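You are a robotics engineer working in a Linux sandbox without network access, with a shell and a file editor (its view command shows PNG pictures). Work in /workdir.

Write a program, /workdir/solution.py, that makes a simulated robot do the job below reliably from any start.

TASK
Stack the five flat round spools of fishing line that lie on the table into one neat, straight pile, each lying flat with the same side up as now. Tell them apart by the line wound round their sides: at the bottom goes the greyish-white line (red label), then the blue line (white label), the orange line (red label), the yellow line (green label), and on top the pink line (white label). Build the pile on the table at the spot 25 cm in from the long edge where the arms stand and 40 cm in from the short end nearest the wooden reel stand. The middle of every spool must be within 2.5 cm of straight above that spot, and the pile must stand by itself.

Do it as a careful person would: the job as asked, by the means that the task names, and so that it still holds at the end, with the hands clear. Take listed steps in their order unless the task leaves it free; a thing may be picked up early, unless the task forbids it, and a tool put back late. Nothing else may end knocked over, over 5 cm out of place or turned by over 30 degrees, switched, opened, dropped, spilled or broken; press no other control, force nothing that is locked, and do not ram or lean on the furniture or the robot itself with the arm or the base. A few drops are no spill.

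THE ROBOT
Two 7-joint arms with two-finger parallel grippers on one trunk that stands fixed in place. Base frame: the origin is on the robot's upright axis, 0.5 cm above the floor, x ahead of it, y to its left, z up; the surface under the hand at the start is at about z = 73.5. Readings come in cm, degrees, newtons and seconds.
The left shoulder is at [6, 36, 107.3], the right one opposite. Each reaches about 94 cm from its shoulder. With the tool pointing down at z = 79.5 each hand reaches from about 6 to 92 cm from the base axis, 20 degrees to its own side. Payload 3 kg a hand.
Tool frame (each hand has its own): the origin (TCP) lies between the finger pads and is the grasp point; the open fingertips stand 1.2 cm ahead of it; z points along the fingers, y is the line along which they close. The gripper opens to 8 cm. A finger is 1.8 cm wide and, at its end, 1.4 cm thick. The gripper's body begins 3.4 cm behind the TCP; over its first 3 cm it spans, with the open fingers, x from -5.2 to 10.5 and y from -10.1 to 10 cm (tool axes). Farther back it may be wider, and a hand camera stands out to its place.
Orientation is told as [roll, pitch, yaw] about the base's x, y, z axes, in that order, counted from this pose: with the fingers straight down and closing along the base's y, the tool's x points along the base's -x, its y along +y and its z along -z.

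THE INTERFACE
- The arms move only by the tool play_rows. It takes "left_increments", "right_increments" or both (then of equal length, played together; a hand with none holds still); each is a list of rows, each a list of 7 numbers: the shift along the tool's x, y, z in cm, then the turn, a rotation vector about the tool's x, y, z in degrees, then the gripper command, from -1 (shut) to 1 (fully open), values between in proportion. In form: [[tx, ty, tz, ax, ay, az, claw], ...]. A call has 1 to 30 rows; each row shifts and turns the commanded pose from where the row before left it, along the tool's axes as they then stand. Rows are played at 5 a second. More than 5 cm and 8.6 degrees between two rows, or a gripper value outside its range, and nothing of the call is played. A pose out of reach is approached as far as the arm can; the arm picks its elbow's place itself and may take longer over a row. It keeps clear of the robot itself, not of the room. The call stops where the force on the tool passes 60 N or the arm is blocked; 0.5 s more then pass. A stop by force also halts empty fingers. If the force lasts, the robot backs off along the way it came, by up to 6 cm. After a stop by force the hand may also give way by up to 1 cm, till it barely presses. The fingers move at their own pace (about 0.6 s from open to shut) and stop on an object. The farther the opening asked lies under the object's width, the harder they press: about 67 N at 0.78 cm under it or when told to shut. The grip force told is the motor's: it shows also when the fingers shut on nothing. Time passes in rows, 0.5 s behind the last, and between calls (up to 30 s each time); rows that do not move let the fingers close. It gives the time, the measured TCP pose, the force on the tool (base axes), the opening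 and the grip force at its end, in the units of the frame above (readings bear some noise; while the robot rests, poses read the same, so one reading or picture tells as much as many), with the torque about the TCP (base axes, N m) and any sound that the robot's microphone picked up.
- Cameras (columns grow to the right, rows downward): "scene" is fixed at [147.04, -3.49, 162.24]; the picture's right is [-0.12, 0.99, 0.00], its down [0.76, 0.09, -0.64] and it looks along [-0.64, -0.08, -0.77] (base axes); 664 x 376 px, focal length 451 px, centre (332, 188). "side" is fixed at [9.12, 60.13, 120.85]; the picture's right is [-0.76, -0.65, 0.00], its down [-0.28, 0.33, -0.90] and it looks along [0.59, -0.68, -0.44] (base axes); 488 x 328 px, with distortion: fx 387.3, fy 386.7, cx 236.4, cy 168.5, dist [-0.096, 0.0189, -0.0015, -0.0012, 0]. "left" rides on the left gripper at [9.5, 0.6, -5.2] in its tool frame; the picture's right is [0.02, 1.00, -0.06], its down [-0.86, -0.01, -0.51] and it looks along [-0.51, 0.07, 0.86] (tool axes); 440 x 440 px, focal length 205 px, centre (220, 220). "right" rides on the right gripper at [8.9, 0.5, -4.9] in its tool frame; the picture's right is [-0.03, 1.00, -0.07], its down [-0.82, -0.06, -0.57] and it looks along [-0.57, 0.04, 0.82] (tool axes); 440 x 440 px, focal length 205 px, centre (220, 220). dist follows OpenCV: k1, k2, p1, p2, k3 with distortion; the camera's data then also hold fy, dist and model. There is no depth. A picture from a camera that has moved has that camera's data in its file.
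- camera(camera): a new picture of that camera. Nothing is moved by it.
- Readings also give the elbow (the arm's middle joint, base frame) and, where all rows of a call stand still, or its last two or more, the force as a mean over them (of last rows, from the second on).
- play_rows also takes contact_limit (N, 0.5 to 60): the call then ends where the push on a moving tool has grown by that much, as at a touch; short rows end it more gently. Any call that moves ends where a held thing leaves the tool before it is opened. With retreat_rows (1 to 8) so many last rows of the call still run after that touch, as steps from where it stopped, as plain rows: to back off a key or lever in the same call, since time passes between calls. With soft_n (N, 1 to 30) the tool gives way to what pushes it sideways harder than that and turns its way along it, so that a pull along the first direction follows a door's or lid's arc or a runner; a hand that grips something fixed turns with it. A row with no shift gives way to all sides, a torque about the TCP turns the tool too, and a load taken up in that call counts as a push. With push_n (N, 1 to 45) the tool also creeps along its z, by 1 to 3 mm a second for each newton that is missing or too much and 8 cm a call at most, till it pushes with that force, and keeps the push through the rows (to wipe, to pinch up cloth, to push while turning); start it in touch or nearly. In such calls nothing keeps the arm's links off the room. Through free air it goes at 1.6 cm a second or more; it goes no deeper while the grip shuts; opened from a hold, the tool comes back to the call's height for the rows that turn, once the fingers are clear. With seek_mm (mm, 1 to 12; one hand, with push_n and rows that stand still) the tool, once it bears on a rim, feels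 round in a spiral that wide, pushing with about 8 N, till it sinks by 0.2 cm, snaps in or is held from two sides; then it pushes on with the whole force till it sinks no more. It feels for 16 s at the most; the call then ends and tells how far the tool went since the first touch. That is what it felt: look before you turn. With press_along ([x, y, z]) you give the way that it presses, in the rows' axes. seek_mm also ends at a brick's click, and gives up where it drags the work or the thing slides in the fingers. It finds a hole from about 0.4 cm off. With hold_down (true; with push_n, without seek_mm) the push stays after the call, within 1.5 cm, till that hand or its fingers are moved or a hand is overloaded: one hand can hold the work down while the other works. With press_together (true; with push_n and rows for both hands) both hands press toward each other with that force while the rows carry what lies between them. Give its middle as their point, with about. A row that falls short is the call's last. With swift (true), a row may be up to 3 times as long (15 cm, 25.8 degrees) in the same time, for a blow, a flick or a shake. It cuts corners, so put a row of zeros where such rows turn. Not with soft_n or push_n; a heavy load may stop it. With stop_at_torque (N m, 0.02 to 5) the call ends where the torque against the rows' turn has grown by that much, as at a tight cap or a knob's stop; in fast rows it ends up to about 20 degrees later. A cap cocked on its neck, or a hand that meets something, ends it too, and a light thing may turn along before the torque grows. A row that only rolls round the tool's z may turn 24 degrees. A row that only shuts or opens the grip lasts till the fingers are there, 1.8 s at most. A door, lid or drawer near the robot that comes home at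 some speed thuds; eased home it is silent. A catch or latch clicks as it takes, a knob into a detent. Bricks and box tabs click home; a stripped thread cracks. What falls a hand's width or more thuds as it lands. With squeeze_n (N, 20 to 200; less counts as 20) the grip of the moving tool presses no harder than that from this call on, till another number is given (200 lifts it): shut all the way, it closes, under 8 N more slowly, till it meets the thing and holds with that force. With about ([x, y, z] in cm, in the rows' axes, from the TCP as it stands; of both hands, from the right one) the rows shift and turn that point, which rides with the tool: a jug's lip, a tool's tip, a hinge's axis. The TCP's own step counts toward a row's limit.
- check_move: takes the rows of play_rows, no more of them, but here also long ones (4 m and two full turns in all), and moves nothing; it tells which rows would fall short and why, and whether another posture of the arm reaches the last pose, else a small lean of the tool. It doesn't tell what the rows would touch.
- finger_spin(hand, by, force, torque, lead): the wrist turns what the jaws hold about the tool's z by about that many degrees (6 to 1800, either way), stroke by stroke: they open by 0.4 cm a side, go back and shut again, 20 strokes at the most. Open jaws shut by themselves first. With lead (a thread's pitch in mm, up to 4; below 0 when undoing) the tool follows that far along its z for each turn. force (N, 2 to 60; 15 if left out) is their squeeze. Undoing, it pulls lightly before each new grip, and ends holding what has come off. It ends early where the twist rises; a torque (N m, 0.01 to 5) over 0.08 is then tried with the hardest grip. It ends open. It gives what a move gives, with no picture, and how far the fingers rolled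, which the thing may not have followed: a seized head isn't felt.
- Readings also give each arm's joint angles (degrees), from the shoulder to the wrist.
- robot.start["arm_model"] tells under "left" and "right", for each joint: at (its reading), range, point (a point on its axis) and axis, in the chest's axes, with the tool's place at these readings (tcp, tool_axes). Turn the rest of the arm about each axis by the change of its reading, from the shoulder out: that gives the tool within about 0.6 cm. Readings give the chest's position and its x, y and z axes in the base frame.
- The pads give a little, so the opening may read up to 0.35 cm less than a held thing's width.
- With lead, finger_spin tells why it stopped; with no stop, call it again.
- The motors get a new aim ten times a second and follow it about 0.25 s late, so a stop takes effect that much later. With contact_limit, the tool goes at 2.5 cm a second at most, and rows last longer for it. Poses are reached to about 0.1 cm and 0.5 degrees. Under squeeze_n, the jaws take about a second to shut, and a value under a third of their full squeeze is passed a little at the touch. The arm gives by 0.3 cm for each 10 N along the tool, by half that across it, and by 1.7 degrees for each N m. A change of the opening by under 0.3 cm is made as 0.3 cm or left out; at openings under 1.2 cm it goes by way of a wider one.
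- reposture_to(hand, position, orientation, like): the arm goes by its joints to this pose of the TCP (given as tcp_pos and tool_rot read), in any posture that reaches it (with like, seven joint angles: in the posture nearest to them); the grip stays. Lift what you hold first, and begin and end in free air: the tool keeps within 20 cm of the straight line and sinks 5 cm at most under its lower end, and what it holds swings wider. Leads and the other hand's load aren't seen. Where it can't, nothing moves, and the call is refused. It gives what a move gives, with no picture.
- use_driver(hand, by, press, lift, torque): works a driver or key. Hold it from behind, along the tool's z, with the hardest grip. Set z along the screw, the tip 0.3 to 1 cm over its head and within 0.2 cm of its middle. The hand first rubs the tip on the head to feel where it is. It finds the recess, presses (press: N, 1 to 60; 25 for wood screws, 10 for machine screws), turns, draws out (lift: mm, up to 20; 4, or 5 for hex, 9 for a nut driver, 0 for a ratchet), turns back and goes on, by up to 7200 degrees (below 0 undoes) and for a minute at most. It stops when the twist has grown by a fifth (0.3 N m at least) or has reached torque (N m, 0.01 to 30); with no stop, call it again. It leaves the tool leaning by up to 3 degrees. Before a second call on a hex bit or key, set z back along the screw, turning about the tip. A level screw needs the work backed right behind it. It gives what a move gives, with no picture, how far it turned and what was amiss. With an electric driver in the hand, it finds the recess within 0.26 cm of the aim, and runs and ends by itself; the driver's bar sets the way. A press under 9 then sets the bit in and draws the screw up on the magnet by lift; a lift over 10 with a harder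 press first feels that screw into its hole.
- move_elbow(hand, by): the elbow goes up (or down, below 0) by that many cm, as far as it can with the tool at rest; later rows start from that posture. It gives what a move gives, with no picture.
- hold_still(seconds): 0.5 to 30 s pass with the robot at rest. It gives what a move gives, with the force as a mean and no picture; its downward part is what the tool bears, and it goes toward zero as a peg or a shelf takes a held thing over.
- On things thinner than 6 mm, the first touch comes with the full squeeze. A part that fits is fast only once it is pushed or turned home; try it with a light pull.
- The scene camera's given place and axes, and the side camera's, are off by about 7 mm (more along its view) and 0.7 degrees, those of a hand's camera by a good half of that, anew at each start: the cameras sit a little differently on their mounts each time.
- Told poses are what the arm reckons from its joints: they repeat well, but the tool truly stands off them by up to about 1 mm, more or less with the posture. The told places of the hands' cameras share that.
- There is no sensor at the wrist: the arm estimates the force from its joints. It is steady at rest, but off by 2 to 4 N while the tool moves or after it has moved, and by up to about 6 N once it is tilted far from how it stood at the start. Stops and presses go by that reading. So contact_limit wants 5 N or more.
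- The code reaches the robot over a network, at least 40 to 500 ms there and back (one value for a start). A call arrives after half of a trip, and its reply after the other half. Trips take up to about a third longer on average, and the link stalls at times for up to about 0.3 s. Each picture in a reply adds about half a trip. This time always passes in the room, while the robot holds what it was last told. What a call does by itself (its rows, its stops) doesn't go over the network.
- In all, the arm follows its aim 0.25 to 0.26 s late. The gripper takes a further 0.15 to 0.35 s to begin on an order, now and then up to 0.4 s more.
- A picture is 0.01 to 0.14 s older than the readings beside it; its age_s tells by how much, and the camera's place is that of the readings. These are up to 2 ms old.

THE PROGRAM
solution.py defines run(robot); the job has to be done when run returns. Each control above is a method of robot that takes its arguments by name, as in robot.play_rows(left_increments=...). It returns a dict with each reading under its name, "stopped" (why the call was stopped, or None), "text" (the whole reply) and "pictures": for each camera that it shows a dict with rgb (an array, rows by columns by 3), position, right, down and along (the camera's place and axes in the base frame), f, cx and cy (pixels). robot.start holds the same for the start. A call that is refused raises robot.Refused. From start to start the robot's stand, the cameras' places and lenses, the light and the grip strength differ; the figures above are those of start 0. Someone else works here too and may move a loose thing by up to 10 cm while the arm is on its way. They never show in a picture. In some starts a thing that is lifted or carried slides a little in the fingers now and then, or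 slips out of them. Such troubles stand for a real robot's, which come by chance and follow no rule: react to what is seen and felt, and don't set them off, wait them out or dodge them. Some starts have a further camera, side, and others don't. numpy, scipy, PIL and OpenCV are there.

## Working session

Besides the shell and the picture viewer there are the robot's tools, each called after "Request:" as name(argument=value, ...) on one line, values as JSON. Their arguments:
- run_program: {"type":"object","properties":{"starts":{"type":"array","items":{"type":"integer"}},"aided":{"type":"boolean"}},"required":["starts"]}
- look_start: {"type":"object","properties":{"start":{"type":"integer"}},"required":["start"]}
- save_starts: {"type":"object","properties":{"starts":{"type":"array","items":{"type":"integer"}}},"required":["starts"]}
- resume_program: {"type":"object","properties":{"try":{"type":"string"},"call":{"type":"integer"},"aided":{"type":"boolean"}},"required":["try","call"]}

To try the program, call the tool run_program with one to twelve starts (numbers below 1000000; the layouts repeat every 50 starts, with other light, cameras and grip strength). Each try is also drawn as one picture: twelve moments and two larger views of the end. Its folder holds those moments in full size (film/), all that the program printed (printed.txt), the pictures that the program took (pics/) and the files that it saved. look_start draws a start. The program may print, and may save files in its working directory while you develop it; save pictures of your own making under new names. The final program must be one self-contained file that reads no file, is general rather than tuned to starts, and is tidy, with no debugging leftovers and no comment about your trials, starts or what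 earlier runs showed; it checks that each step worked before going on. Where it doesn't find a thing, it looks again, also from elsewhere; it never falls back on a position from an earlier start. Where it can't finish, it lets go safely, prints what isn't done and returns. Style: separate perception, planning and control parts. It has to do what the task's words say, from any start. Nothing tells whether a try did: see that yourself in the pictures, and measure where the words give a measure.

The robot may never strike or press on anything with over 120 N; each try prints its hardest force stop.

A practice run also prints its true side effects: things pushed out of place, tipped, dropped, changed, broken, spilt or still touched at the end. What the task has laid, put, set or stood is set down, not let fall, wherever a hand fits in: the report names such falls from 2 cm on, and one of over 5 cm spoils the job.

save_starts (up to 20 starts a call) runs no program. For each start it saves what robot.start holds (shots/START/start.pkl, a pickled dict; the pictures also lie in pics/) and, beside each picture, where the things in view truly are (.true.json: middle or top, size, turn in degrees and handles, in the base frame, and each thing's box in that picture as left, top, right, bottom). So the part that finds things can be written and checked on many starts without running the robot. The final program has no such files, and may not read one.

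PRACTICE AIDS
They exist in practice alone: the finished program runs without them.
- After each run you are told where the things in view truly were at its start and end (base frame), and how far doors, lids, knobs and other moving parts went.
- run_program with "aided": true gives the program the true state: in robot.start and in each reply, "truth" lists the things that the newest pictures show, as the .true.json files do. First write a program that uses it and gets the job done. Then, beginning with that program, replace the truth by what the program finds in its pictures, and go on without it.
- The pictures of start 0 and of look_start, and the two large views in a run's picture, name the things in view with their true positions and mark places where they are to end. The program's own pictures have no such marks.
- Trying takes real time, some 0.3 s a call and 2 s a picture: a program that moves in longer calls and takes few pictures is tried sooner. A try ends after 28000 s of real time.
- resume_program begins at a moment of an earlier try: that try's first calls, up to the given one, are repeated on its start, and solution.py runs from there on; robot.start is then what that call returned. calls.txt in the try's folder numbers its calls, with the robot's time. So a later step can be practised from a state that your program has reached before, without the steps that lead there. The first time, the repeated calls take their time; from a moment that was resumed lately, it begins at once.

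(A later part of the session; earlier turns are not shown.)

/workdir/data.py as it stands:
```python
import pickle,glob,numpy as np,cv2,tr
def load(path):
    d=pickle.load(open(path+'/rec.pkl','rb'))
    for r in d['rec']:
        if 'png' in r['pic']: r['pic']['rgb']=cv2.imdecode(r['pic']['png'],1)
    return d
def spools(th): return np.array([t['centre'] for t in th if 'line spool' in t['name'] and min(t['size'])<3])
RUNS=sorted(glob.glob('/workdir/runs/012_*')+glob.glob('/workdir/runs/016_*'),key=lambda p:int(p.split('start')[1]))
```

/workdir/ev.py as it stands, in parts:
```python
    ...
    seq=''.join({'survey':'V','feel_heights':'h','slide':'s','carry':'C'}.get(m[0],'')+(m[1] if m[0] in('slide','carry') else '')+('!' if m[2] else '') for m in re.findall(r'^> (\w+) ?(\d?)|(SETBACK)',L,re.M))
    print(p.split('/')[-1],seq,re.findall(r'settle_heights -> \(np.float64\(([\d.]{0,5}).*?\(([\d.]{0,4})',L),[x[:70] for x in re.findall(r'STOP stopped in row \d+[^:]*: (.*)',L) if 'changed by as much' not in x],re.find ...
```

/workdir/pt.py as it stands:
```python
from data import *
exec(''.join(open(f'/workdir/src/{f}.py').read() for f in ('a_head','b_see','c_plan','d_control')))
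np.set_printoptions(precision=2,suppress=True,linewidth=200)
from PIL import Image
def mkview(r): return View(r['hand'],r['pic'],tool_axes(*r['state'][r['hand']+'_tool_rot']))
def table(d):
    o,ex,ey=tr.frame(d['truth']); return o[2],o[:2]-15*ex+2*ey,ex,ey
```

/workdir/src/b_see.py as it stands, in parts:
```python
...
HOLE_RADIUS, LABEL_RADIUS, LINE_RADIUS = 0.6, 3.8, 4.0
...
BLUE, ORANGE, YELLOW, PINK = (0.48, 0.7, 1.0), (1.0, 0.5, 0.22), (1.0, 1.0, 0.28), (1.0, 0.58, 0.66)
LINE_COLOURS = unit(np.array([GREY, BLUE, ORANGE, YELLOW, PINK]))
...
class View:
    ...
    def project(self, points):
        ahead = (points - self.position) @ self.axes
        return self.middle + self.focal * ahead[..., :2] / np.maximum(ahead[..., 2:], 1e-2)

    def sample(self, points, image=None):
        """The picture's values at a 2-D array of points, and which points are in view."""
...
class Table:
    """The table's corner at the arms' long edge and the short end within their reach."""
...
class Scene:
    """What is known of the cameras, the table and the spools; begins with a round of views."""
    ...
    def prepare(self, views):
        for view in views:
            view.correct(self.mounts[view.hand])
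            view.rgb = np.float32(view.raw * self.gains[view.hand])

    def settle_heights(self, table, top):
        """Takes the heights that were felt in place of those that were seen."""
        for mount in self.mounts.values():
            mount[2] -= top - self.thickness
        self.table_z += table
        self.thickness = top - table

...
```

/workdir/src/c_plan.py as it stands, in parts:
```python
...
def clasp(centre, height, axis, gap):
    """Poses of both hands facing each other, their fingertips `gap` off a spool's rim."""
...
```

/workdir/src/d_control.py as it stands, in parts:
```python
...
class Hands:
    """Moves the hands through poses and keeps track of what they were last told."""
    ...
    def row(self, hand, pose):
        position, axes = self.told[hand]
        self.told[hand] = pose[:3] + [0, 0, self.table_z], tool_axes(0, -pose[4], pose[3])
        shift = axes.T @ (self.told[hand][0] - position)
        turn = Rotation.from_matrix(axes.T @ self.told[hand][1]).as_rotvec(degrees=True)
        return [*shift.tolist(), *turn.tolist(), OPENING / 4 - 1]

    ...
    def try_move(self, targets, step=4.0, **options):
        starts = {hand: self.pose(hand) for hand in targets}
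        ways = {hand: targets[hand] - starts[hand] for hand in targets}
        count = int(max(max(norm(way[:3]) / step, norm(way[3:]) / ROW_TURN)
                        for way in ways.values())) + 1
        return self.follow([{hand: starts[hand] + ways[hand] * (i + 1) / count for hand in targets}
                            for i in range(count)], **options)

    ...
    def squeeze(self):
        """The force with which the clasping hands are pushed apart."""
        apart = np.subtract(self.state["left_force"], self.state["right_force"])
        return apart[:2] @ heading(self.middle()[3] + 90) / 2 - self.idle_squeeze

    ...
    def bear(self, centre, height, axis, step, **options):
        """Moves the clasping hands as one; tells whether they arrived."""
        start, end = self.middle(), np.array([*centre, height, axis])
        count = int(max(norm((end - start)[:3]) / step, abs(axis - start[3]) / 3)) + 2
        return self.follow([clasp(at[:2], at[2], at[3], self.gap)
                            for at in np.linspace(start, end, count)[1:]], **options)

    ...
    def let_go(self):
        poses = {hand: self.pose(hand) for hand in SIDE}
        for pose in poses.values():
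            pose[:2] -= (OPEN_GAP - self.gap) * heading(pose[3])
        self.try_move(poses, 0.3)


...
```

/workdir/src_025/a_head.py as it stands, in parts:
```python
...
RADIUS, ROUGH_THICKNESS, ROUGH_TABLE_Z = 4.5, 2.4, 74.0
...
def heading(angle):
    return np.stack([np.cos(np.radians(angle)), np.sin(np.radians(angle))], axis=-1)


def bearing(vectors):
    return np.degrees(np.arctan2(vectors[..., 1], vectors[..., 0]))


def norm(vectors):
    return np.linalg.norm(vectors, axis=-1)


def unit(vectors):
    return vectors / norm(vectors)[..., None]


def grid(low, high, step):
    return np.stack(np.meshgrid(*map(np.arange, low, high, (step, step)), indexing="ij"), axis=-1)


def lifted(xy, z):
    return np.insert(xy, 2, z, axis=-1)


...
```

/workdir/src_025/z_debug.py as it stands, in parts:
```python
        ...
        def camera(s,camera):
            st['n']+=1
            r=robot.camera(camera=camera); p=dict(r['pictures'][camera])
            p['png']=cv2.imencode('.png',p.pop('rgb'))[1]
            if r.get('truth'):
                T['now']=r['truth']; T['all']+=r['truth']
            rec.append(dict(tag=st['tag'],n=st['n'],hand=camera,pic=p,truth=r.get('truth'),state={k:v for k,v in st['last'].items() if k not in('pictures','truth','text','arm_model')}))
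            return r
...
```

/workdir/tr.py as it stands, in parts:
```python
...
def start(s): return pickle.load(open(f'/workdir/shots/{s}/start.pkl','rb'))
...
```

View /tmp/a.png

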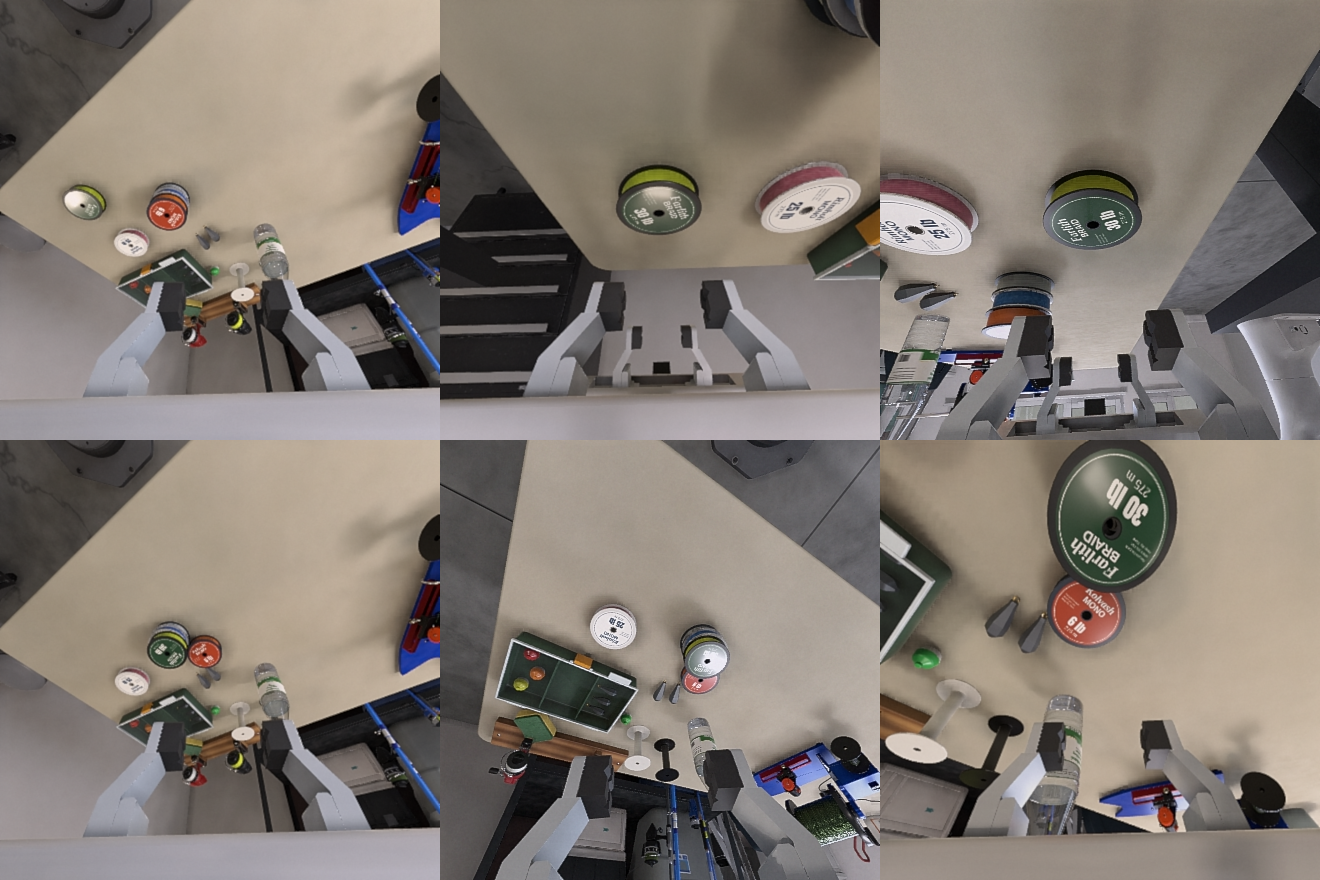

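```bash
cd /workdir && grep -B1 -A1 "6.0 STOP" runs/026_start129/log.txt | grep " l .* r " | sed 's/stopped in//; s/the force on the tool changed.*//' | cut -c1-230; grep -h -B2 -A2 "passed\|60 N" runs/021_start58/log.txt runs/016_start9/log.txt | cut -c1-420; ls *.py; ls runs/022_start58; head -c 1500 runs/022_start58/printed.txt
```

```text
      #47 t115 l [67.74, 5.29, 77.14] [-0.4, -17.2, -89.5] F[-2.6, 13.4, -0.5] r [67.73, -4.76, 77.04] [0.4, -17.7, 89.6] F[0.4, -14.8, 3.0]  
      #48 t118 l [67.81, 5.35, 76.49] [-0.2, -17.2, -89.7] F[-1.1, 2.2, 0.0] r [67.83, -4.83, 76.51] [0.1, -17.7, 89.6] F[-0.6, -2.0, 4.9] 6.0 STOP  row 9 (right hand): 
      #49 t120 l [67.84, 7.41, 76.49] [-0.2, -17.3, -89.7] F[-1.0, -0.3, -1.2] r [67.79, -6.83, 76.47] [0.1, -17.8, 89.7] F[-1.4, -0.2, 3.5]  
      #77 t200 l [67.77, 5.45, 79.55] [-0.1, -17.8, -89.8] F[-3.3, 12.3, -0.8] r [67.63, -4.74, 79.53] [-0.1, -17.8, 90.0] F[0.1, -12.6, 2.3]  
      #78 t203 l [67.89, 5.53, 78.85] [-0.1, -17.8, -89.8] F[-1.3, 2.5, 0.2] r [67.75, -4.72, 78.83] [-0.2, -17.9, 89.9] F[-1.0, -3.3, 4.0] 6.0 STOP  row 11 (right hand): 
      #79 t205 l [67.81, 7.34, 78.82] [-0.1, -17.9, -89.8] F[-2.0, -0.8, 0.1] r [67.72, -6.57, 78.77] [-0.2, -17.9, 90.0] F[-1.0, 0.4, 3.7]  
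      #117 t319 l [67.88, 5.33, 81.94] [-0.3, -17.6, -89.4] F[-1.1, 10.4, -0.3] r [68.02, -4.83, 81.88] [0.2, -18.0, 89.7] F[-1.9, -11.1, 4.4]  
      #118 t322 l [67.95, 5.4, 81.33] [-0.2, -17.6, -89.6] F[-0.6, 1.3, -0.3] r [68.08, -4.9, 81.25] [0.1, -18.0, 89.6] F[-0.9, -1.5, 3.6] 6.0 STOP  row 10 (left hand): 
      #119 t325 l [67.94, 7.23, 81.26] [-0.2, -17.7, -89.5] F[-0.5, -0.8, 0.3] r [68.04, -6.63, 81.2] [0.1, -18.0, 89.7] F[-1.0, -0.6, 2.8]  
      #148 t402 l [67.95, 5.36, 84.22] [-0.2, -17.4, -89.6] F[-1.3, 13.2, 0.7] r [67.98, -4.7, 84.1] [0.1, -17.8, 89.7] F[-0.6, -15.1, 4.1]  
      #149 t405 l [67.97, 5.39, 83.53] [-0.2, -17.4, -89.5] F[-1.6, 1.1, 0.0] r [68.03, -4.82, 83.63] [-0.2, -18.0, 89.8] F[-1.5, -3.8, 2.5] 6.0 STOP  row 11 (right hand): 
      #150 t407 l [67.98, 7.45, 83.49] [-0.2, -17.5, -89.5] F[-1.7, 0.0, -0.7] r [68.01, -6.86, 83.61] [-0.1, -18.0, 89.8] F[-1.0, 0.6, 3.2]  
      #179 t494 l [67.74, 5.52, 84.27] [-0.1, -17.5, -89.8] F[-1.9, 14.0, -1.9] r [67.75, -4.52, 84.41] [-0.1, -17.6, 89.8] F[-1.0, -15.7, 5.7]  
      #180 t497 l [67.8, 5.6, 83.77] [-0.1, -17.4, -89.9] F[-0.4, 2.4, -0.7] r [67.83, -4.59, 83.88] [0.0, -17.5, 89.7] F[-0.5, -3.6, 3.1] 6.0 STOP  row 7 (left hand): 
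      #181 t500 l [67.81, 7.58, 83.7] [-0.1, -17.5, -89.8] F[-0.7, -1.4, -0.7] r [67.82, -6.62, 83.84] [-0.1, -17.7, 89.8] F[-1.7, 0.1, 3.0]  
      #209 t582 l [67.79, 5.18, 86.94] [0.4, -18.1, -89.9] F[-1.9, 9.0, 0.2] r [67.8, -4.88, 86.61] [0.3, -17.9, 90.1] F[-2.5, -11.3, 2.4]  
      #210 t585 l [67.83, 5.23, 86.34] [0.5, -18.1, -90.0] F[-2.0, 1.7, -0.7] r [67.82, -4.95, 86.08] [0.1, -17.6, 90.0] F[-2.6, -4.6, 4.9] 6.0 STOP  row 10 (right hand): 
      #211 t587 l [67.8, 7.09, 86.26] [0.0, -18.2, -89.9] F[-0.7, 0.7, 0.2] r [67.86, -6.8, 86.02] [0.1, -17.7, 90.0] F[-0.9, 0.8, 1.3]  
      #166 t435 l [63.8, 8.83, 87.21] [0.1, -17.3, -79.8] F[-1.7, 11.3, 0.0] r [65.62, -1.11, 87.36] [0.1, -17.6, 99.8] F[1.6, -11.3, -0.1]  
      #167 t437 l [63.92, 8.88, 86.08] [0.0, -17.3, -79.8] F[-2.3, 12.3, 0.4] r [65.68, -1.04, 86.36] [0.1, -17.7, 99.8] F[1.0, -11.2, 0.9]  
      #168 t439 l [63.92, 9.03, 85.42] [-0.3, -16.9, -79.7] F[-1.5, -0.4, -0.4] r [65.64, -1.05, 85.74] [0.1, -17.5, 99.9] F[0.7, 0.6, -0.4] 6.0 STOP stopped in row 8 (right hand): the force on the tool passed its limit at 60 N (the readings are from after the stop); the commanded pose is now the measured one
      #169 t442 l [63.51, 11.09, 85.44] [0.3, -17.2, -79.9] F[-2.3, -2.7, 0.6] r [66.01, -3.2, 85.71] [0.1, -17.6, 99.8] F[1.3, 2.0, -1.3]  
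> review
--
      #136 t323 l [51.14, -3.89, 84.47] [-0.1, -17.7, -90.0] F[-1.4, 10.6, -1.4] r [51.05, -13.98, 84.79] [-0.3, -17.9, 89.8] F[1.2, -11.1, 1.0]  
      #137 t326 l [68.58, -4.54, 84.6] [0.0, -17.6, -100.1] F[-2.2, 6.6, 0.8] r [66.74, -14.48, 84.83] [-0.1, -17.6, 79.9] F[-0.7, -7.2, 1.3]  
      #138 t328 l [68.74, -4.47, 82.96] [0.1, -17.8, -100.2] F[-1.4, 1.3, 1.2] r [66.84, -14.52, 83.11] [-0.1, -17.6, 80.0] F[0.8, -2.1, 1.7]  STOP stopped in row 5 (left hand): the force on the tool passed its limit at 60 N (the readings are from after the stop); the commanded pose is now the measured one
      #139 t330 l [68.98, -2.73, 82.92] [0.2, -17.9, -100.1] F[-1.5, -0.9, 1.3] r [66.47, -16.21, 83.14] [-0.1, -17.7, 80.1] F[0.2, -0.7, 1.1]  
  SETBACK in carry the yellow spool slipped out
aided1.py
case.py
data.py
ev.py
exp_biman.py
exp_cmp.py
exp_drag.py
exp_set.py
lib0.py
mkmaps.py
mont.py
prep.py
pt.py
showmaps.py
sim2.py
simplan.py
sol_021.py
solution.py
summ.py
t122.py
t_col.py
t_cover.py
t_false.py
t_mask.py
t_mask2.py
t_mos.py
t_moved.py
t_ov.py
t_rev.py
t_scene.py
t_seq.py
tr.py
calls.txt
film
film.png
pics
printed.txt
solution.py
[([64.9, 4.1, 75.2], 0), ([64.9, 4.2, 77.6], 0), ([64.9, 4.2, 80.0], 0), ([64.9, 4.1, 82.4], 0), ([64.8, 3.9, 85.4], 1)]
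[63.86, 8.89, 86.0] [65.67, -1.05, 86.26] [-1.8, 12.1, 0.6] [1.6, -11.4, 0.0] 
[63.84, 8.91, 85.89] [65.64, -1.03, 86.11] [-1.1, 11.7, 0.8] [2.4, -11.2, -0.2] 
[63.93, 8.91, 85.8] [65.7, -1.03, 86.02] [-2.5, 11.5, 0.3] [2.8, -11.4, -0.6] 
[63.88, 8.89, 85.71] [65.67, -1.04, 85.9] [-2.8, 11.4, 0.6] [2.9, -11.6, -0.1] 
[63.92, 8.9, 85.58] [65.69, -1.01, 85.8] [-2.1, 11.0, 1.2] [2.4, -10.9, 0.9] 
[63.86, 8.92, 85.48] [65.65, -0.98, 85.78] [-2.3, 11.5, 2.6] [2.7, -11.3, 3.0] 
[63.89, 8.93, 85.45] [65.7, -1.0, 85.72] [-0.1, 11.7, 1.3] [0.7, -11.0, 4.2] 
[63.9, 8.92, 85.41] [65.7, -1.0, 85.69] [-0.7, 14.0, 3.0] [2.0, -11.3, 4.7] 
[63.91, 8.93, 85.4] [65.7, -1.0, 85.68] [-2.0, 13.1, 5.7] [1.9, -11.4, 6.1] 
[63.91, 8.92, 85.39] [65.7, -1.0, 85.68] [-2.8, 15.0, 7.9] [0.8, -12.3, 8.3] 
[63.92, 8.93, 85.38] [65.71, -1.01, 85.65] [-3.7, 13.9, 9.4] [0.8, -11.8, 8.7] 
[([64.9, 4.1, 75.2], 0), ([64.9, 4.2, 77.6], 0), ([64.9, 4.2, 80.0], 0), ([64.9, 4.1, 82.4], 0), ([64.8, 4.0, 84.8], 0)]
```

```bash
cd /workdir && cat > solution.py <<'E'
def run(robot):
    def sp(r): return [(t['name'][:4],t['centre'],t['yaw'],t['tilt']) for t in r.get('truth') or [] if 'line spool' in t['name'] and min(t['size'])<3]
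    print(robot.start['text'][:700])
    print(sp(robot.start))
    print(sp(robot.camera(camera='scene')))
    robot.camera(camera='left'); robot.camera(camera='right')
E
```

```text
(no output)
```

Request:
resume_program(try="026_start129", call=149, aided=true)

```text
start 129: the program ran to its end; ended at 407 s after 3 calls; force stops 0; side effects: line is still touched; picture: runs/027_start129/film.png
truly, at the start (base frame, cm): mono line spool middle [61.4, 15.6, 75.5], turned -74.0 degrees; right table end top [83.0, -1.3, 74.3], turned -88.0 degrees; mono line spool middle [61.8, 30.0, 75.5], turned -71.0 degrees; mono line spool middle [72.7, 19.9, 75.5], turned -83.0 degrees; braid line spool middle [60.2, -17.0, 75.5], turned -69.0 degrees; mono line spool middle [73.0, -18.0, 75.5], turned -87.0 degrees; take-up spool middle [73.4, 55.6, 82.7], turned -18.0 degrees; motor shaft middle [74.8, 60.0, 82.7], turned to -0.0 degrees (shut 0.0, open 360.0); tackle box latch middle [82.2, -20.5, 77.5], turned to -0.0 degrees (shut 0.0, open 80.0); lid middle [90.0, 16.0, 95.3], turned -109.0 degrees; line guide middle [82.1, 59.3, 84.5], slid to 0.0 (shut -5.0, open 3.6); small sinker middle [85.4, -12.4, 75.4], turned 6.0 degrees; water bottle middle [90.0, 16.0, 85.0], turned -109.0 degrees; big sinker middle [83.3, -0.7, 75.2], turned -91.0 degrees; big sinker middle [82.0, 3.1, 75.2], turned -85.0 degrees; small sinker middle [89.1, -12.4, 75.4], turned 0.0 degrees
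truly, at the end (base frame, cm): mono line spool middle [67.7, 0.2, 75.5], turned -103.0 degrees; right table end top [83.0, -1.3, 74.3], turned -88.0 degrees; mono line spool middle [67.3, 0.3, 77.9], turned -84.0 degrees; mono line spool middle [75.1, 5.3, 75.5], turned 92.0 degrees; braid line spool middle [68.0, 0.3, 83.0], turned -73.0 degrees; mono line spool middle [73.0, -18.0, 75.5], turned -87.0 degrees; big sinker middle [82.2, 3.1, 75.2], turned -83.0 degrees; big sinker middle [83.3, -0.7, 75.2], turned -91.0 degrees; small sinker middle [85.4, -12.4, 75.4], turned 6.0 degrees; tackle box latch middle [82.2, -20.5, 77.5], turned to -0.0 degrees (shut 0.0, open 80.0); small sinker middle [89.1, -12.4, 75.4], turned 0.0 degrees; water bottle middle [90.0, 16.0, 85.0], turned -109.0 degrees; small sinker middle [92.9, -12.4, 75.4], turned 6.0 degrees; lid middle [90.0, 16.0, 95.3], turned -109.0 degrees; tackle box lid middle [91.3, -20.3, 78.7], turned to -0.0 degrees (shut 0.0, open 115.0); fishing float middle [95.8, -4.1, 75.9], turned -96.0 degrees
truly, parts that move: motor shaft turns from 0 (shut) to 360 (open) degrees: -0 at the start, -0 to -0 on the way, -0 at the end; tackle box latch turns from 0 (shut) to 80 (open) degrees: -0 at the start, -0 to -0 on the way, -0 at the end; line guide slides from -50 (shut) to 36 (open) mm: 0 at the start, 0 to 0 on the way, 0 at the end; tackle box lid turns from 0 (shut) to 115 (open) degrees: -0 at the start, -0 to -0 on the way, -0 at the end; spool axle turns from 0 (shut) to 360 (open) degrees: 0 at the start, 0 to 0 on the way, 0 at the end; reset button slides from 0 (shut) to 3 (open) mm: -0 at the start, -0 to -0 on the way, -0 at the end; shoe lock screw turns from 0 (shut) to 180 (open) degrees: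 0 at the start, 0 to 0 on the way, 0 at the end; counter wheel turns from 0 (shut) to 360 (open) degrees: -0 at the start, -0 to -0 on the way, -0 at the end
t: 404.8
left_tcp_pos: [67.97, 5.41, 83.54]
left_tool_rot: [-0.2, -17.4, -89.5]
left_force: [-1.6, 1.1, 0.0]
left_ft_torque: [0.15, -0.33, 0.1]
left_opening: 4.01
left_grip_force: 0.1
left_joint angles: [10.3, 40.9, 15.4, 99.2, 10.9, 34.9, -76.7]
left_elbow: [31.89, 29.09, 125.99]
right_tcp_pos: [68.02, -4.8, 83.61]
right_tool_rot: [-0.2, -18.0, 89.8]
right_force: [-1.5, -3.8, 2.5]
right_ft_torque: [0.06, -0.14, -0.18]
right_opening: 4.01
right_grip_force: 0.2
right_joint angles: [2.6, 43.1, 24.3, 99.1, 0.8, 34.0, -70.4]
right_elbow: [32.91, -31.4, 125.19]
left joints allow a turn about the tool's z of: [170.0, -140.0]
right joints allow a turn about the tool's z of: [80.0, -170.0]
chest pos
[('mono', [67.8, 0.3, 75.5], -103.0, 0), ('mono', [67.8, 0.4, 77.9], -83.0, 0), ('mono', [68.0, 0.2, 80.3], -67.0, 0), ('brai', [68.0, 0.3, 82.7], -70.0, 0), ('mono', [73.0, -18.0, 75.5], -87.0, 0)]
[('mono', [67.8, 0.3, 75.5], -103.0, 0), ('mono', [67.8, 0.4, 77.9], -84.0, 0), ('mono', [75.7, 3.0, 79.1], 154.0, 18), ('brai', [68.0, 0.3, 82.9], -73.0, 2), ('mono', [73.0, -18.0, 75.5], -87.0, 0)]
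```

```bash
cd /workdir && cat exp_set.py; tail -c 600 runs/023_start58/printed.txt
```

```text
def run(robot):
    h=Hands(robot); h.table_z=73.71
    c=np.array([61.1,22.2])
    for hand,p in clasp(c,2.1,20,-0.5).items(): h.row(hand,p)
    def show():
        s=h.state; print(s['left_tcp_pos'],s['left_joint angles'],s['left_elbow'],s['left_force'],s['right_force'],s['stopped'])
    show()
    for gap in (-0.7,-0.9,-1.1):
        h.try_move(clasp(c,2.1,20,gap),0.21); show()
    print(robot.start.get('arm_model',{}).get('left',{}).get('range'))
    h.gap=-1.1; h.let_go(); h.rise()
11 0.31622776601684044 stopped in row 8 (left hand): the force on the tool changed by as much as was asked; the c 12.0 [0. 0.] [0. 0. 0. 0. 1.]
cycles 300
```

```bash
cd /workdir && cat > exp_ej.py <<'E'

def run(robot):
    rng=np.random.default_rng(1)
    h=Hands(robot); h.table_z=74.39; g=np.array([67.9,0.3]); down=3*2.38+2.1; h.gap=-0.9
    for hand,p in clasp(g,down+0.7,0,h.gap).items(): h.row(hand,p)
    def sp(r): return np.array([[*t['centre'],t['yaw'],t['tilt']] for t in r.get('truth') or [] if 'line spool' in t['name'] and min(t['size'])<3])
    last=sp(robot.start); n=0
    for n in range(120):
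        c=g+rng.uniform(-.15,.15,2); a=rng.uniform(-1,1)
        h.bear(c,down+0.7,a,0.4)
        h.bear(c,down-0.9,a,0.1,contact_limit=6); st=h.state['stopped'] or ''
        h.let_go(); now=sp(h.state)
        if '60 N' in st or now.shape!=last.shape or np.abs(now[:3,:3]-last[:3,:3]).max()>0.25:
            print(n,st[-60:],now.tolist())
            if now.shape!=last.shape or np.abs(now[:3,:3]-last[:3,:3]).max()>1.5: break
        last=now
        h.try_move(clasp(c,down,a,h.gap),0.3)
        if n%20==0: print(n,now[2:4].tolist(),round(h.squeeze(),1))
    print('cycles',n+1)
E
cat src/{a_head,b_see,c_plan,d_control}.py exp_ej.py > solution.py
```

```text
(no output)
```

Request:
resume_program(try="026_start129", call=148, aided=true)

```text
start 129: the program ran to its end; ended at 658 s after 107 calls; force stops 0; side effects: none; picture: runs/028_start129/film.png
truly, at the start (base frame, cm): mono line spool middle [61.4, 15.6, 75.5], turned -74.0 degrees; right table end top [83.0, -1.3, 74.3], turned -88.0 degrees; mono line spool middle [61.8, 30.0, 75.5], turned -71.0 degrees; mono line spool middle [72.7, 19.9, 75.5], turned -83.0 degrees; braid line spool middle [60.2, -17.0, 75.5], turned -69.0 degrees; mono line spool middle [73.0, -18.0, 75.5], turned -87.0 degrees; take-up spool middle [73.4, 55.6, 82.7], turned -18.0 degrees; motor shaft middle [74.8, 60.0, 82.7], turned to -0.0 degrees (shut 0.0, open 360.0); tackle box latch middle [82.2, -20.5, 77.5], turned to -0.0 degrees (shut 0.0, open 80.0); lid middle [90.0, 16.0, 95.3], turned -109.0 degrees; line guide middle [82.1, 59.3, 84.5], slid to 0.0 (shut -5.0, open 3.6); small sinker middle [85.4, -12.4, 75.4], turned 6.0 degrees; water bottle middle [90.0, 16.0, 85.0], turned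 -109.0 degrees; big sinker middle [83.3, -0.7, 75.2], turned -91.0 degrees; big sinker middle [82.0, 3.1, 75.2], turned -85.0 degrees; small sinker middle [89.1, -12.4, 75.4], turned 0.0 degrees
truly, at the end (base frame, cm): mono line spool middle [67.8, 0.3, 75.5], turned -103.0 degrees; right table end top [83.0, -1.3, 74.3], turned -88.0 degrees; mono line spool middle [67.8, 0.4, 77.9], turned -86.0 degrees; mono line spool middle [59.5, -19.2, 75.5], turned -164.0 degrees; braid line spool middle [68.2, 0.4, 80.3], turned -72.0 degrees; mono line spool middle [76.5, -22.2, 75.5], turned -55.0 degrees; big sinker middle [82.0, 3.1, 75.2], turned -85.0 degrees; big sinker middle [83.3, -0.7, 75.2], turned -91.0 degrees; small sinker middle [85.4, -12.4, 75.4], turned 6.0 degrees; small sinker middle [89.1, -12.4, 75.4], turned 0.0 degrees; water bottle middle [90.0, 16.0, 85.0], turned -109.0 degrees; lid middle [90.0, 16.0, 95.3], turned -109.0 degrees; small sinker middle [92.9, -12.4, 75.4], turned 6.0 degrees; tackle box lid middle [91.3, -20.3, 78.7], turned to -0.0 degrees (shut 0.0, open 115.0); tackle box middle [91.4, -20.5, 76.3], turned -90.0 degrees; fishing float middle [95.8, -4.1, 75.9], turned -96.0 degrees
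truly, parts that move: motor shaft turns from 0 (shut) to 360 (open) degrees: -0 at the start, -0 to -0 on the way, -0 at the end; tackle box latch turns from 0 (shut) to 80 (open) degrees: -0 at the start, -0 to -0 on the way, -0 at the end; line guide slides from -50 (shut) to 36 (open) mm: 0 at the start, 0 to 0 on the way, 0 at the end; tackle box lid turns from 0 (shut) to 115 (open) degrees: -0 at the start, -0 to -0 on the way, -0 at the end; spool axle turns from 0 (shut) to 360 (open) degrees: 0 at the start, 0 to 0 on the way, 0 at the end; reset button slides from 0 (shut) to 3 (open) mm: -0 at the start, -0 to -0 on the way, -0 at the end; shoe lock screw turns from 0 (shut) to 180 (open) degrees: 0 at the start, 0 to 0 on the way, 0 at the end; counter wheel turns from 0 (shut) to 360 (open) degrees: -0 at the start, -0 to -0 on the way, -0 at the end
0 [[68.0, 0.2, 80.3, -67.0, 0.0], [68.0, 0.4, 82.7, -71.0, 0.0]] 15.9
20 [[67.9, 0.3, 80.3, -67.0, 0.0], [68.1, 0.2, 82.7, -75.0, 0.0]] 14.9
26 ose now lies on the row's line, as far along as the tool got [[67.8, 0.3, 75.5, -103.0, 0.0], [67.8, 0.4, 77.9, -86.0, 0.0], [59.5, -19.2, 75.5, -164.0, 0.0], [68.2, 0.4, 80.3, -72.0, 0.0], [76.5, -22.2, 75.5, -55.0, 0.0]]
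cycles 27
```

```bash
cd /workdir
grep -h -B4 "check .*short" runs/026_start13[01]/log.txt | grep -v "^      #" | sed 's/np.float64//g; s/np.int64//g; s/array//g' | cut -c1-260; grep -B9 "not between" runs/026_start132/log.txt | cut -c1-250;  grep -B2 -A2 "blocked" runs/026_start135/log.txt | cut -c1-250
```

```text
> carry 4 Carry(pick_axis=(10), place_axis=(0), height=(11.360000000000003))
   close_look -> ((0.0999999999998451), ([ 58.4, -28.7]), 'pic', 42) cpu 0.0
      check left hand would fall short: row 1 (row 1: the arm would meet the other arm; short by 1.1 cm and 0.0 degrees; another posture of the arm reaches the last pose)
--
> carry 4 Carry(pick_axis=(-10), place_axis=(-10), height=(11.360000000000003))
   close_look -> ((2.2106901818267552e-13), ([ 56.2, -30.5]), 'pic', 49) cpu 0.0
      check left hand would fall short: row 1 (row 1: the arm would meet the other arm; short by 1.1 cm and 0.0 degrees; another posture of the arm reaches the last pose)
--
> carry 3 Carry(pick_axis=(10), place_axis=(-10), height=(8.910000000000014))
   close_look -> ((0.10000000000015774), ([ 53. , -28.8]), 'pic', 35) cpu 0.0
      check left hand would fall short: row 1 (row 1: the arm would meet the other arm; short by 1.1 cm and 0.0 degrees; another posture of the arm reaches the last pose)
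--
> carry 3 Carry(pick_axis=(10), place_axis=(-10), height=(8.910000000000014))
   close_look -> ((0.1414213562373115), ([ 54.7, -33. ]), 'pic', 42) cpu 0.0
      check left hand would fall short: row 1 (row 1: the arm would meet the other arm; short by 1.1 cm and 0.0 degrees; another posture of the arm reaches the last pose)
--
> carry 3 Carry(pick_axis=(10), place_axis=(-10), height=(8.910000000000014))
   close_look -> ((0.0999999999998451), ([ 52. , -36.6]), 'pic', 59) cpu 0.0
      check left hand would fall short: row 1 (row 1: the arm would meet the other arm; short by 1.1 cm and 0.0 degrees; another posture of the arm reaches the last pose)
      #70 t155 l [59.75, 34.13, 78.66] [0.2, -18.2, -89.9] F[-1.0, -0.6, 0.6] r [59.83, 21.52, 78.63] [0.1, -18.2, 90.0] F[-0.6, 0.4, 1.9] 12.0 
      #71 t158 l [59.81, 34.21, 76.18] [0.2, -18.2, -89.9] F[0.3, -0.5, 1.4] r [59.82, 21.55, 76.15] [0.1, -18.2, 90.0] F[-0.5, 2.4, 1.3] 12.0 
      #72 t161 l [59.8, 32.49, 76.19] [0.2, -18.2, -89.9] F[0.6, -0.2, -0.3] r [59.83, 23.19, 76.07] [0.1, -18.2, 90.0] F[-0.7, 0.0, 1.4]  
      #73 t162 l [59.77, 32.41, 76.19] [0.2, -18.2, -89.9] F[0.2, -0.4, 0.1] r [59.82, 23.39, 76.15] [0.1, -18.2, 90.0] F[-0.4, -0.6, 0.7]  
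      #74 t163 l [59.79, 32.17, 76.2] [0.2, -18.2, -89.9] F[0.2, 0.4, 0.5] r [59.81, 23.6, 76.11] [0.1, -18.2, 90.0] F[-0.4, -0.5, 0.2]  
      #75 t164 l [59.78, 31.98, 76.17] [0.2, -18.2, -89.9] F[0.2, 0.5, 0.3] r [59.81, 23.82, 76.09] [0.1, -18.2, 90.0] F[0.2, -0.4, -0.2]  
      #76 t165 l [59.8, 31.78, 76.17] [0.2, -18.2, -89.9] F[0.1, 0.8, 0.2] r [59.78, 23.99, 76.07] [0.1, -18.2, 90.0] F[0.2, 0.6, 0.3]  
      #77 t166 l [59.79, 31.57, 76.17] [0.2, -18.2, -89.9] F[0.2, 1.0, 0.3] r [59.79, 24.2, 76.07] [0.1, -18.2, 90.0] F[0.0, 0.0, 0.6]  
      #78 t168 l [59.76, 34.32, 76.17] [0.2, -18.2, -89.9] F[0.0, -1.1, -0.5] r [59.89, 21.48, 76.09] [0.1, -18.2, 90.0] F[0.2, 2.6, 0.2]  
  SETBACK in carry the blue spool was not between the hands
      #53 t130 l [54.94, 20.93, 77.02] [0.3, -18.2, -70.2] F[-0.6, 0.4, 1.4] r [59.59, 9.09, 77.26] [-0.1, -18.0, 109.9] F[-0.3, 0.1, 1.4] 12.0 
      #54 t132 l [55.62, 19.85, 77.04] [0.4, -17.9, -69.5] F[-0.9, 10.9, 0.3] r [59.21, 10.17, 77.2] [0.0, -17.7, 110.0] F[-1.0, -11.7, 2.5]  
      #55 t133 l [55.64, 19.9, 77.04] [0.4, -17.9, -69.3] F[-1.2, 1.9, 0.0] r [59.24, 10.14, 77.22] [0.1, -17.6, 110.2] F[-0.7, -1.9, 0.7]  STOP stopped in row 1 (left hand): the arm was blocked (hand on something outside); the commanded pose is now 
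      #56 t135 l [55.74, 19.81, 77.04] [0.1, -17.7, -69.7] F[-3.5, 18.2, 0.6] r [59.17, 10.13, 77.2] [0.0, -17.4, 110.0] F[3.0, -18.3, 5.9]  
      #57 t136 l [55.64, 19.76, 78.78] [0.1, -17.7, -69.7] F[-3.5, 17.7, 0.1] r [59.06, 10.09, 78.63] [0.1, -17.2, 110.0] F[2.8, -18.0, -1.7]  
```

```bash
cd /workdir && python3 - <<'E'
import re,glob
rows=[]
for f in glob.glob('runs/02[0156]_*/log.txt'):
    t=open(f).read()
    for m in re.finditer(r'> carry (\d) Carry\(pick_axis=np.int64\((-?\d+)\), place_axis=np.int64\((-?\d+)\)[^>]*?close_look -> [^\n]*?array\(\[\s*([\d.]+)\s*,\s*(-?[\d.]+)[^\n]*\n\s*check ([^\n]*)',t):
        rows.append((float(m[5]),float(m[4]),int(m[2]),'short' in m[6],m[6][28:110] if 'short' in m[6] else '',f.split('/')[1][9:]))
rows.sort(); print(len(rows))
print(' '.join('%s(%d,%d,%d)'%('X' if r[3] else '',r[1],r[0],r[2]) for r in rows if abs(r[0])>20 or r[3]))
print([r for r in rows if r[3]][-1])
E
```

```text
182
X(52,-36,10) (55,-33,10) (55,-33,0) X(54,-33,10) (54,-32,10) (56,-32,10) (56,-32,10) (50,-32,10) (57,-31,10) (57,-31,0) X(56,-30,-10) (53,-30,10) X(53,-28,10) X(58,-28,10) (54,-28,0) (52,-28,10) (55,-27,10) (53,-27,10) (56,-27,-10) (57,-27,10) (52,-26,10) (62,-26,20) (54,-26,0) (55,-26,10) (56,-26,0) (55,-26,0) (62,-26,20) (52,-26,10) (61,-25,10) (58,-25,10) (53,-24,10) (59,-24,10) (59,-24,0) (66,-23,20) (49,-23,20) (61,-22,10) X(50,-22,20) (61,-21,-10) (54,-21,10) (52,-21,10) (52,-21,10) (62,-21,0) (55,-20,0) (57,-20,10) (59,-20,10) (58,20,-10) (60,20,10) (61,20,20) (59,20,-20) (65,20,-20) (54,21,0) (54,21,0) (66,21,-20) (58,21,-20) (54,22,-20) (60,22,20) (61,22,20) (61,22,-20) (57,23,-10) (60,23,20) (56,24,10) (57,24,10) (59,24,20) (56,24,-20) (54,24,-10) (59,25,20) (56,25,10) (63,25,0) (53,25,-10) (58,25,20) (52,25,-10) (59,26,-10) (61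,26,-10) (61,26,-20) (56,27,-20) (60,27,-20) (59,27,0) (58,28,0) (58,28,0) (56,29,0) (56,30,0) (55,31,-10) (55,33,-10) (53,33,0) (54,34,-10)
(-22.0, 50.4, 20, True, 'row 1 (row 1: the arm would meet the other arm; short by 1.1 cm and 0.0 degrees; a', '127')
```

```bash
cd /workdir && cat t_seq.py; python3 - <<'E'
import sys; sys.path.insert(0,'/workdir')
from pt import *
import re
tiles=[]
for p in ('021_start58','026_start129','026_start131','026_start134'):
    R=load('runs/'+p)['rec']; t=open('runs/'+p+'/log.txt').read()
    g=[float(x) for x in re.search(r"'goal', array\(\[\s*([\d.]+)\s*,\s*(-?[\d.]+)",t).groups()]
    for r in R[-2:]:
        v=mkview(r); u,w=v.project(np.array([*g,80.])).astype(int)
        tiles.append(cv2.resize(r['pic']['rgb'][w-40:w+40,u-40:u+40],None,fx=4,fy=4,interpolation=cv2.INTER_CUBIC)[::-1,::-1])
Image.fromarray(np.vstack([np.hstack(tiles[:4]),np.hstack(tiles[4:])])).save('/tmp/a.png')
E
```

```text
from pt import *
import sys,itertools
from multiprocessing import Pool
runs=[p for a in sys.argv[1:] for p in sorted(glob.glob('/workdir/runs/'+a))] or RUNS
def one(p):
    d=load(p); zt,goal,ex,ey=table(d); V=[mkview(r) for r in d['rec'][:12]]
    sc=Scene(V); sc.update(V); sc.settle_heights(zt-sc.table_z,zt+2.4-sc.table_z); sc.table.goal=goal
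    out=p.split('start')[1]+': '
    for (tag,t),rs in itertools.groupby(d['rec'][12:],key=lambda r:(r['tag'],r['state']['t'])):
        rs=list(rs); W=[mkview(r) for r in rs]; sp=np.concatenate([spools(r['truth']) for r in rs])
        def err(i): return norm(sp-[*sc.centres[i],zt+1.2+2.4*sc.levels[i]]).min()
        if tag=='review':
            ok=sc.update(W); out+=' R%s%.1f'%('' if ok else '!',max(err(i) for i in range(sc.levels.max(),5)))
        elif tag[-1].isdigit():
            i=int(tag[-1]); m=sc.close_look(i,W); g=sc.spool_near(W,sc.centres[i],sc.levels[i])
            c=mismatch(g,zt+sc.top(i)) if g else np.zeros(5); mg=np.delete(c,i).min()-c[i]
            out+=' %s%d(%.1f e%.1f m%.2f)'%(tag[0],i,m,err(i),mg)
            if tag[0]=='c' and m<1.2: sc.centres[i]=goal
    return out
print('\n'.join(Pool(2).map(one,runs)))
```

View /tmp/a.png

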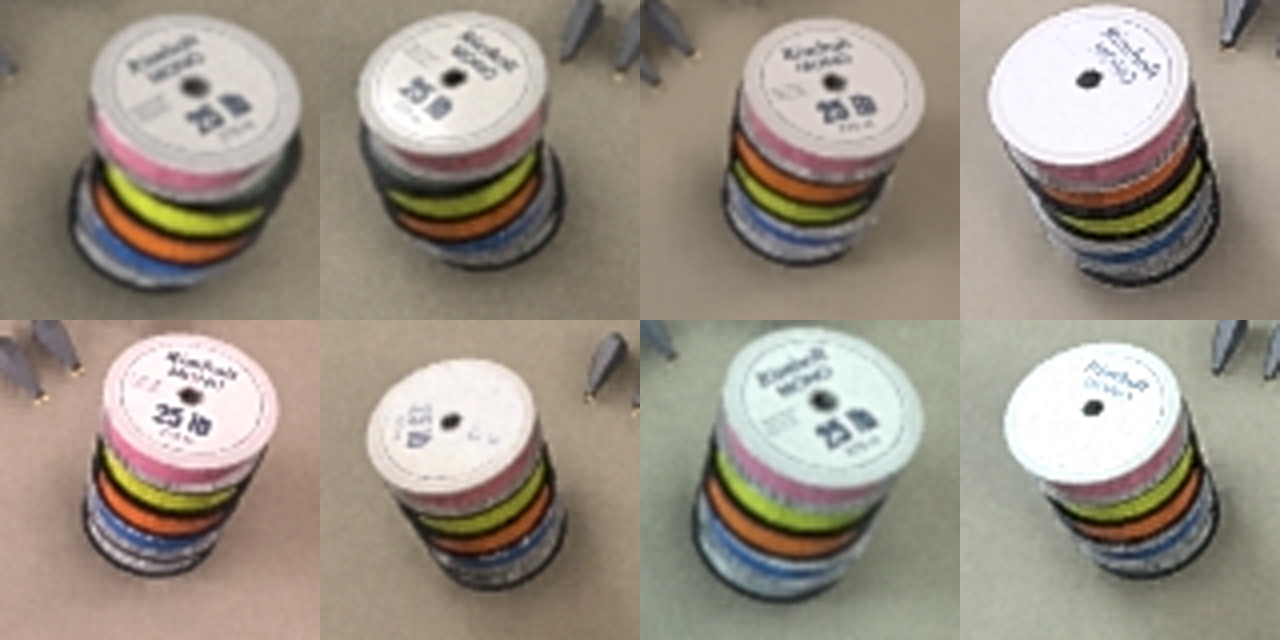

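```bash
cd /workdir && cat > mkrev.py <<'E'
# caches, for each run with real perception, the Scene after its touch + the review views with logged results
from pt import *
import re
from multiprocessing import Pool
runs=[p for a in ('020_*','021_*','025_*','026_*') for p in sorted(glob.glob('/workdir/runs/'+a))]
def one(p):
    R=load(p)['rec']; t=open(p+'/log.txt').read()
    sc=Scene([mkview(r) for r in R[:12]]); a,b=[float(x) for x in re.findall(r'touch -> ([\d.]+)',t)[:2]]
    z,th=[float(x) for x in re.search(r'settle_heights -> \(np.float64\(([\d.]+)\), np.float64\(([\d.]+)',t).groups()]
    sc.settle_heights(z-sc.table_z,z+th-sc.table_z); out=[]
    for m in re.finditer(r"update -> \((\w+), (\[\[.*\]\]), array\((.*)\), 'pic', (\d+)\)",t):
        n=int(m[4]); k=2 if R[n-1]['tag']=='review' else 12
        rs=[dict(r,truth=None,pic={a:b for a,b in r['pic'].items() if a!='rgb'}) for r in R[n-k:n]]
        out.append(dict(ok=m[1]=='True',centres=np.array(eval(m[2])),levels=np.array(eval(m[3])),recs=rs,prev=R[n-k-1]['tag'] if n>k else ''))
    d=dict(sc.__dict__); d['table']=sc.table.__dict__
    return p.split('/')[-1],dict(scene=d,steps=out)
if __name__=='__main__': pickle.dump(dict(Pool(2).map(one,runs)),open('rev.pkl','wb'))
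def mkscene(d):
    sc=Scene.__new__(Scene); sc.__dict__=dict(d); sc.table=Table.__new__(Table); sc.table.__dict__=d['table']; return sc
def views(st):
    for r in st['recs']: r['pic']['rgb']=cv2.imdecode(r['pic']['png'],1)
    return [mkview(r) for r in st['recs']]
E
python3 mkrev.py; cat > t_band.py <<'E'
from mkrev import *
D=pickle.load(open('rev.pkl','rb'))
def locate(views,centre,z,index):
    offs=grid((-3,-3),(3.1,3.1),0.25).reshape(-1,2); cost=0
    for view in views:
        away=view.position-[*centre,z]
        band=ROUGH_THICKNESS-0.5-(RADIUS-LINE_RADIUS)*away[2]/(norm(away[:2])+0.1)
        arc=centre+offs[:,None]+LINE_RADIUS*heading(bearing(away)+np.arange(-70,71,5))
        for f in (.2,.5,.8):
            c,seen=view.sample(lifted(arc,z-ROUGH_THICKNESS+0.25+band*f))
            cost=cost+np.minimum(norm(unit(c+.01)-LINE_COLOURS[index]),0.3).mean(1)/3/len(views)
    return offs[cost.argmin()],cost.min(),cost[norm(offs).argmin()]
res=[]
for name,d in D.items():
    sc=mkscene(d['scene'])
    for st in d['steps']:
        L=st['levels'].max()
        if len(st['recs'])!=2 or L==0: continue
        V=views(st); sc.prepare(V)
        for k in range(L+1):
            o,c,c0=locate(V,st['centres'][L],sc.table_z+(k+1)*sc.thickness,k); res.append((name,L,k,o,c,c0))
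for k in range(5):
    R=[r for r in res if r[2]==k and r[0] not in('026_start129',) and (r[0],r[1])!=('021_start58',4)]
    O=np.array([r[3] for r in R]); C=np.array([r[4:] for r in R])
    print(k,len(R),'mean',O.mean(0),'dist pct',np.percentile(norm(O),[50,90,99,100]),'best',np.percentile(C[:,0],[50,100]),'gain',np.percentile(C[:,1]-C[:,0],[50,90,99,100]).round(3).tolist())
for r in res:
    if r[:2] in(('021_start58',4),('026_start129',4)): print(r[:3],r[3],'%.3f %.3f'%r[4:])
E
python3 t_band.py
```

```text
0 236 mean [0.05 0.31] dist pct [0.35 0.56 0.79 0.9 ] best [0.02 0.04] gain [0.006, 0.012, 0.015, 0.016]
1 236 mean [-0.18  0.04] dist pct [0.25 0.35 0.56 0.56] best [0.21 0.26] gain [0.007, 0.023, 0.032, 0.039]
2 167 mean [-0.07 -0.04] dist pct [0.25 0.41 0.56 0.56] best [0.13 0.19] gain [0.007, 0.019, 0.029, 0.031]
3 112 mean [-0.35 -0.04] dist pct [0.35 0.5  0.56 0.56] best [0.11 0.16] gain [0.014, 0.022, 0.032, 0.037]
4 31 mean [-0.21  0.  ] dist pct [0.25 0.25 0.25 0.25] best [0.1  0.12] gain [0.003, 0.011, 0.014, 0.014]
('021_start58', np.int64(4), 0) [-0.5  0.5] 0.024 0.065
('021_start58', np.int64(4), 1) [-1.    0.25] 0.206 0.266
('021_start58', np.int64(4), 2) [-1.  0.] 0.116 0.218
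('021_start58', np.int64(4), 3) [-1.5  0. ] 0.119 0.203
('021_start58', np.int64(4), 4) [-0.25  0.25] 0.106 0.111
('026_start129', np.int64(4), 0) [-0.25  0.5 ] 0.019 0.036
('026_start129', np.int64(4), 1) [-0.75  0.  ] 0.220 0.267
('026_start129', np.int64(4), 2) [ 1.  -0.5] 0.197 0.278
('026_start129', np.int64(4), 3) [-1.25 -1.25] 0.207 0.284
('026_start129', np.int64(4), 4) [-0.25  0.  ] 0.096 0.103
```

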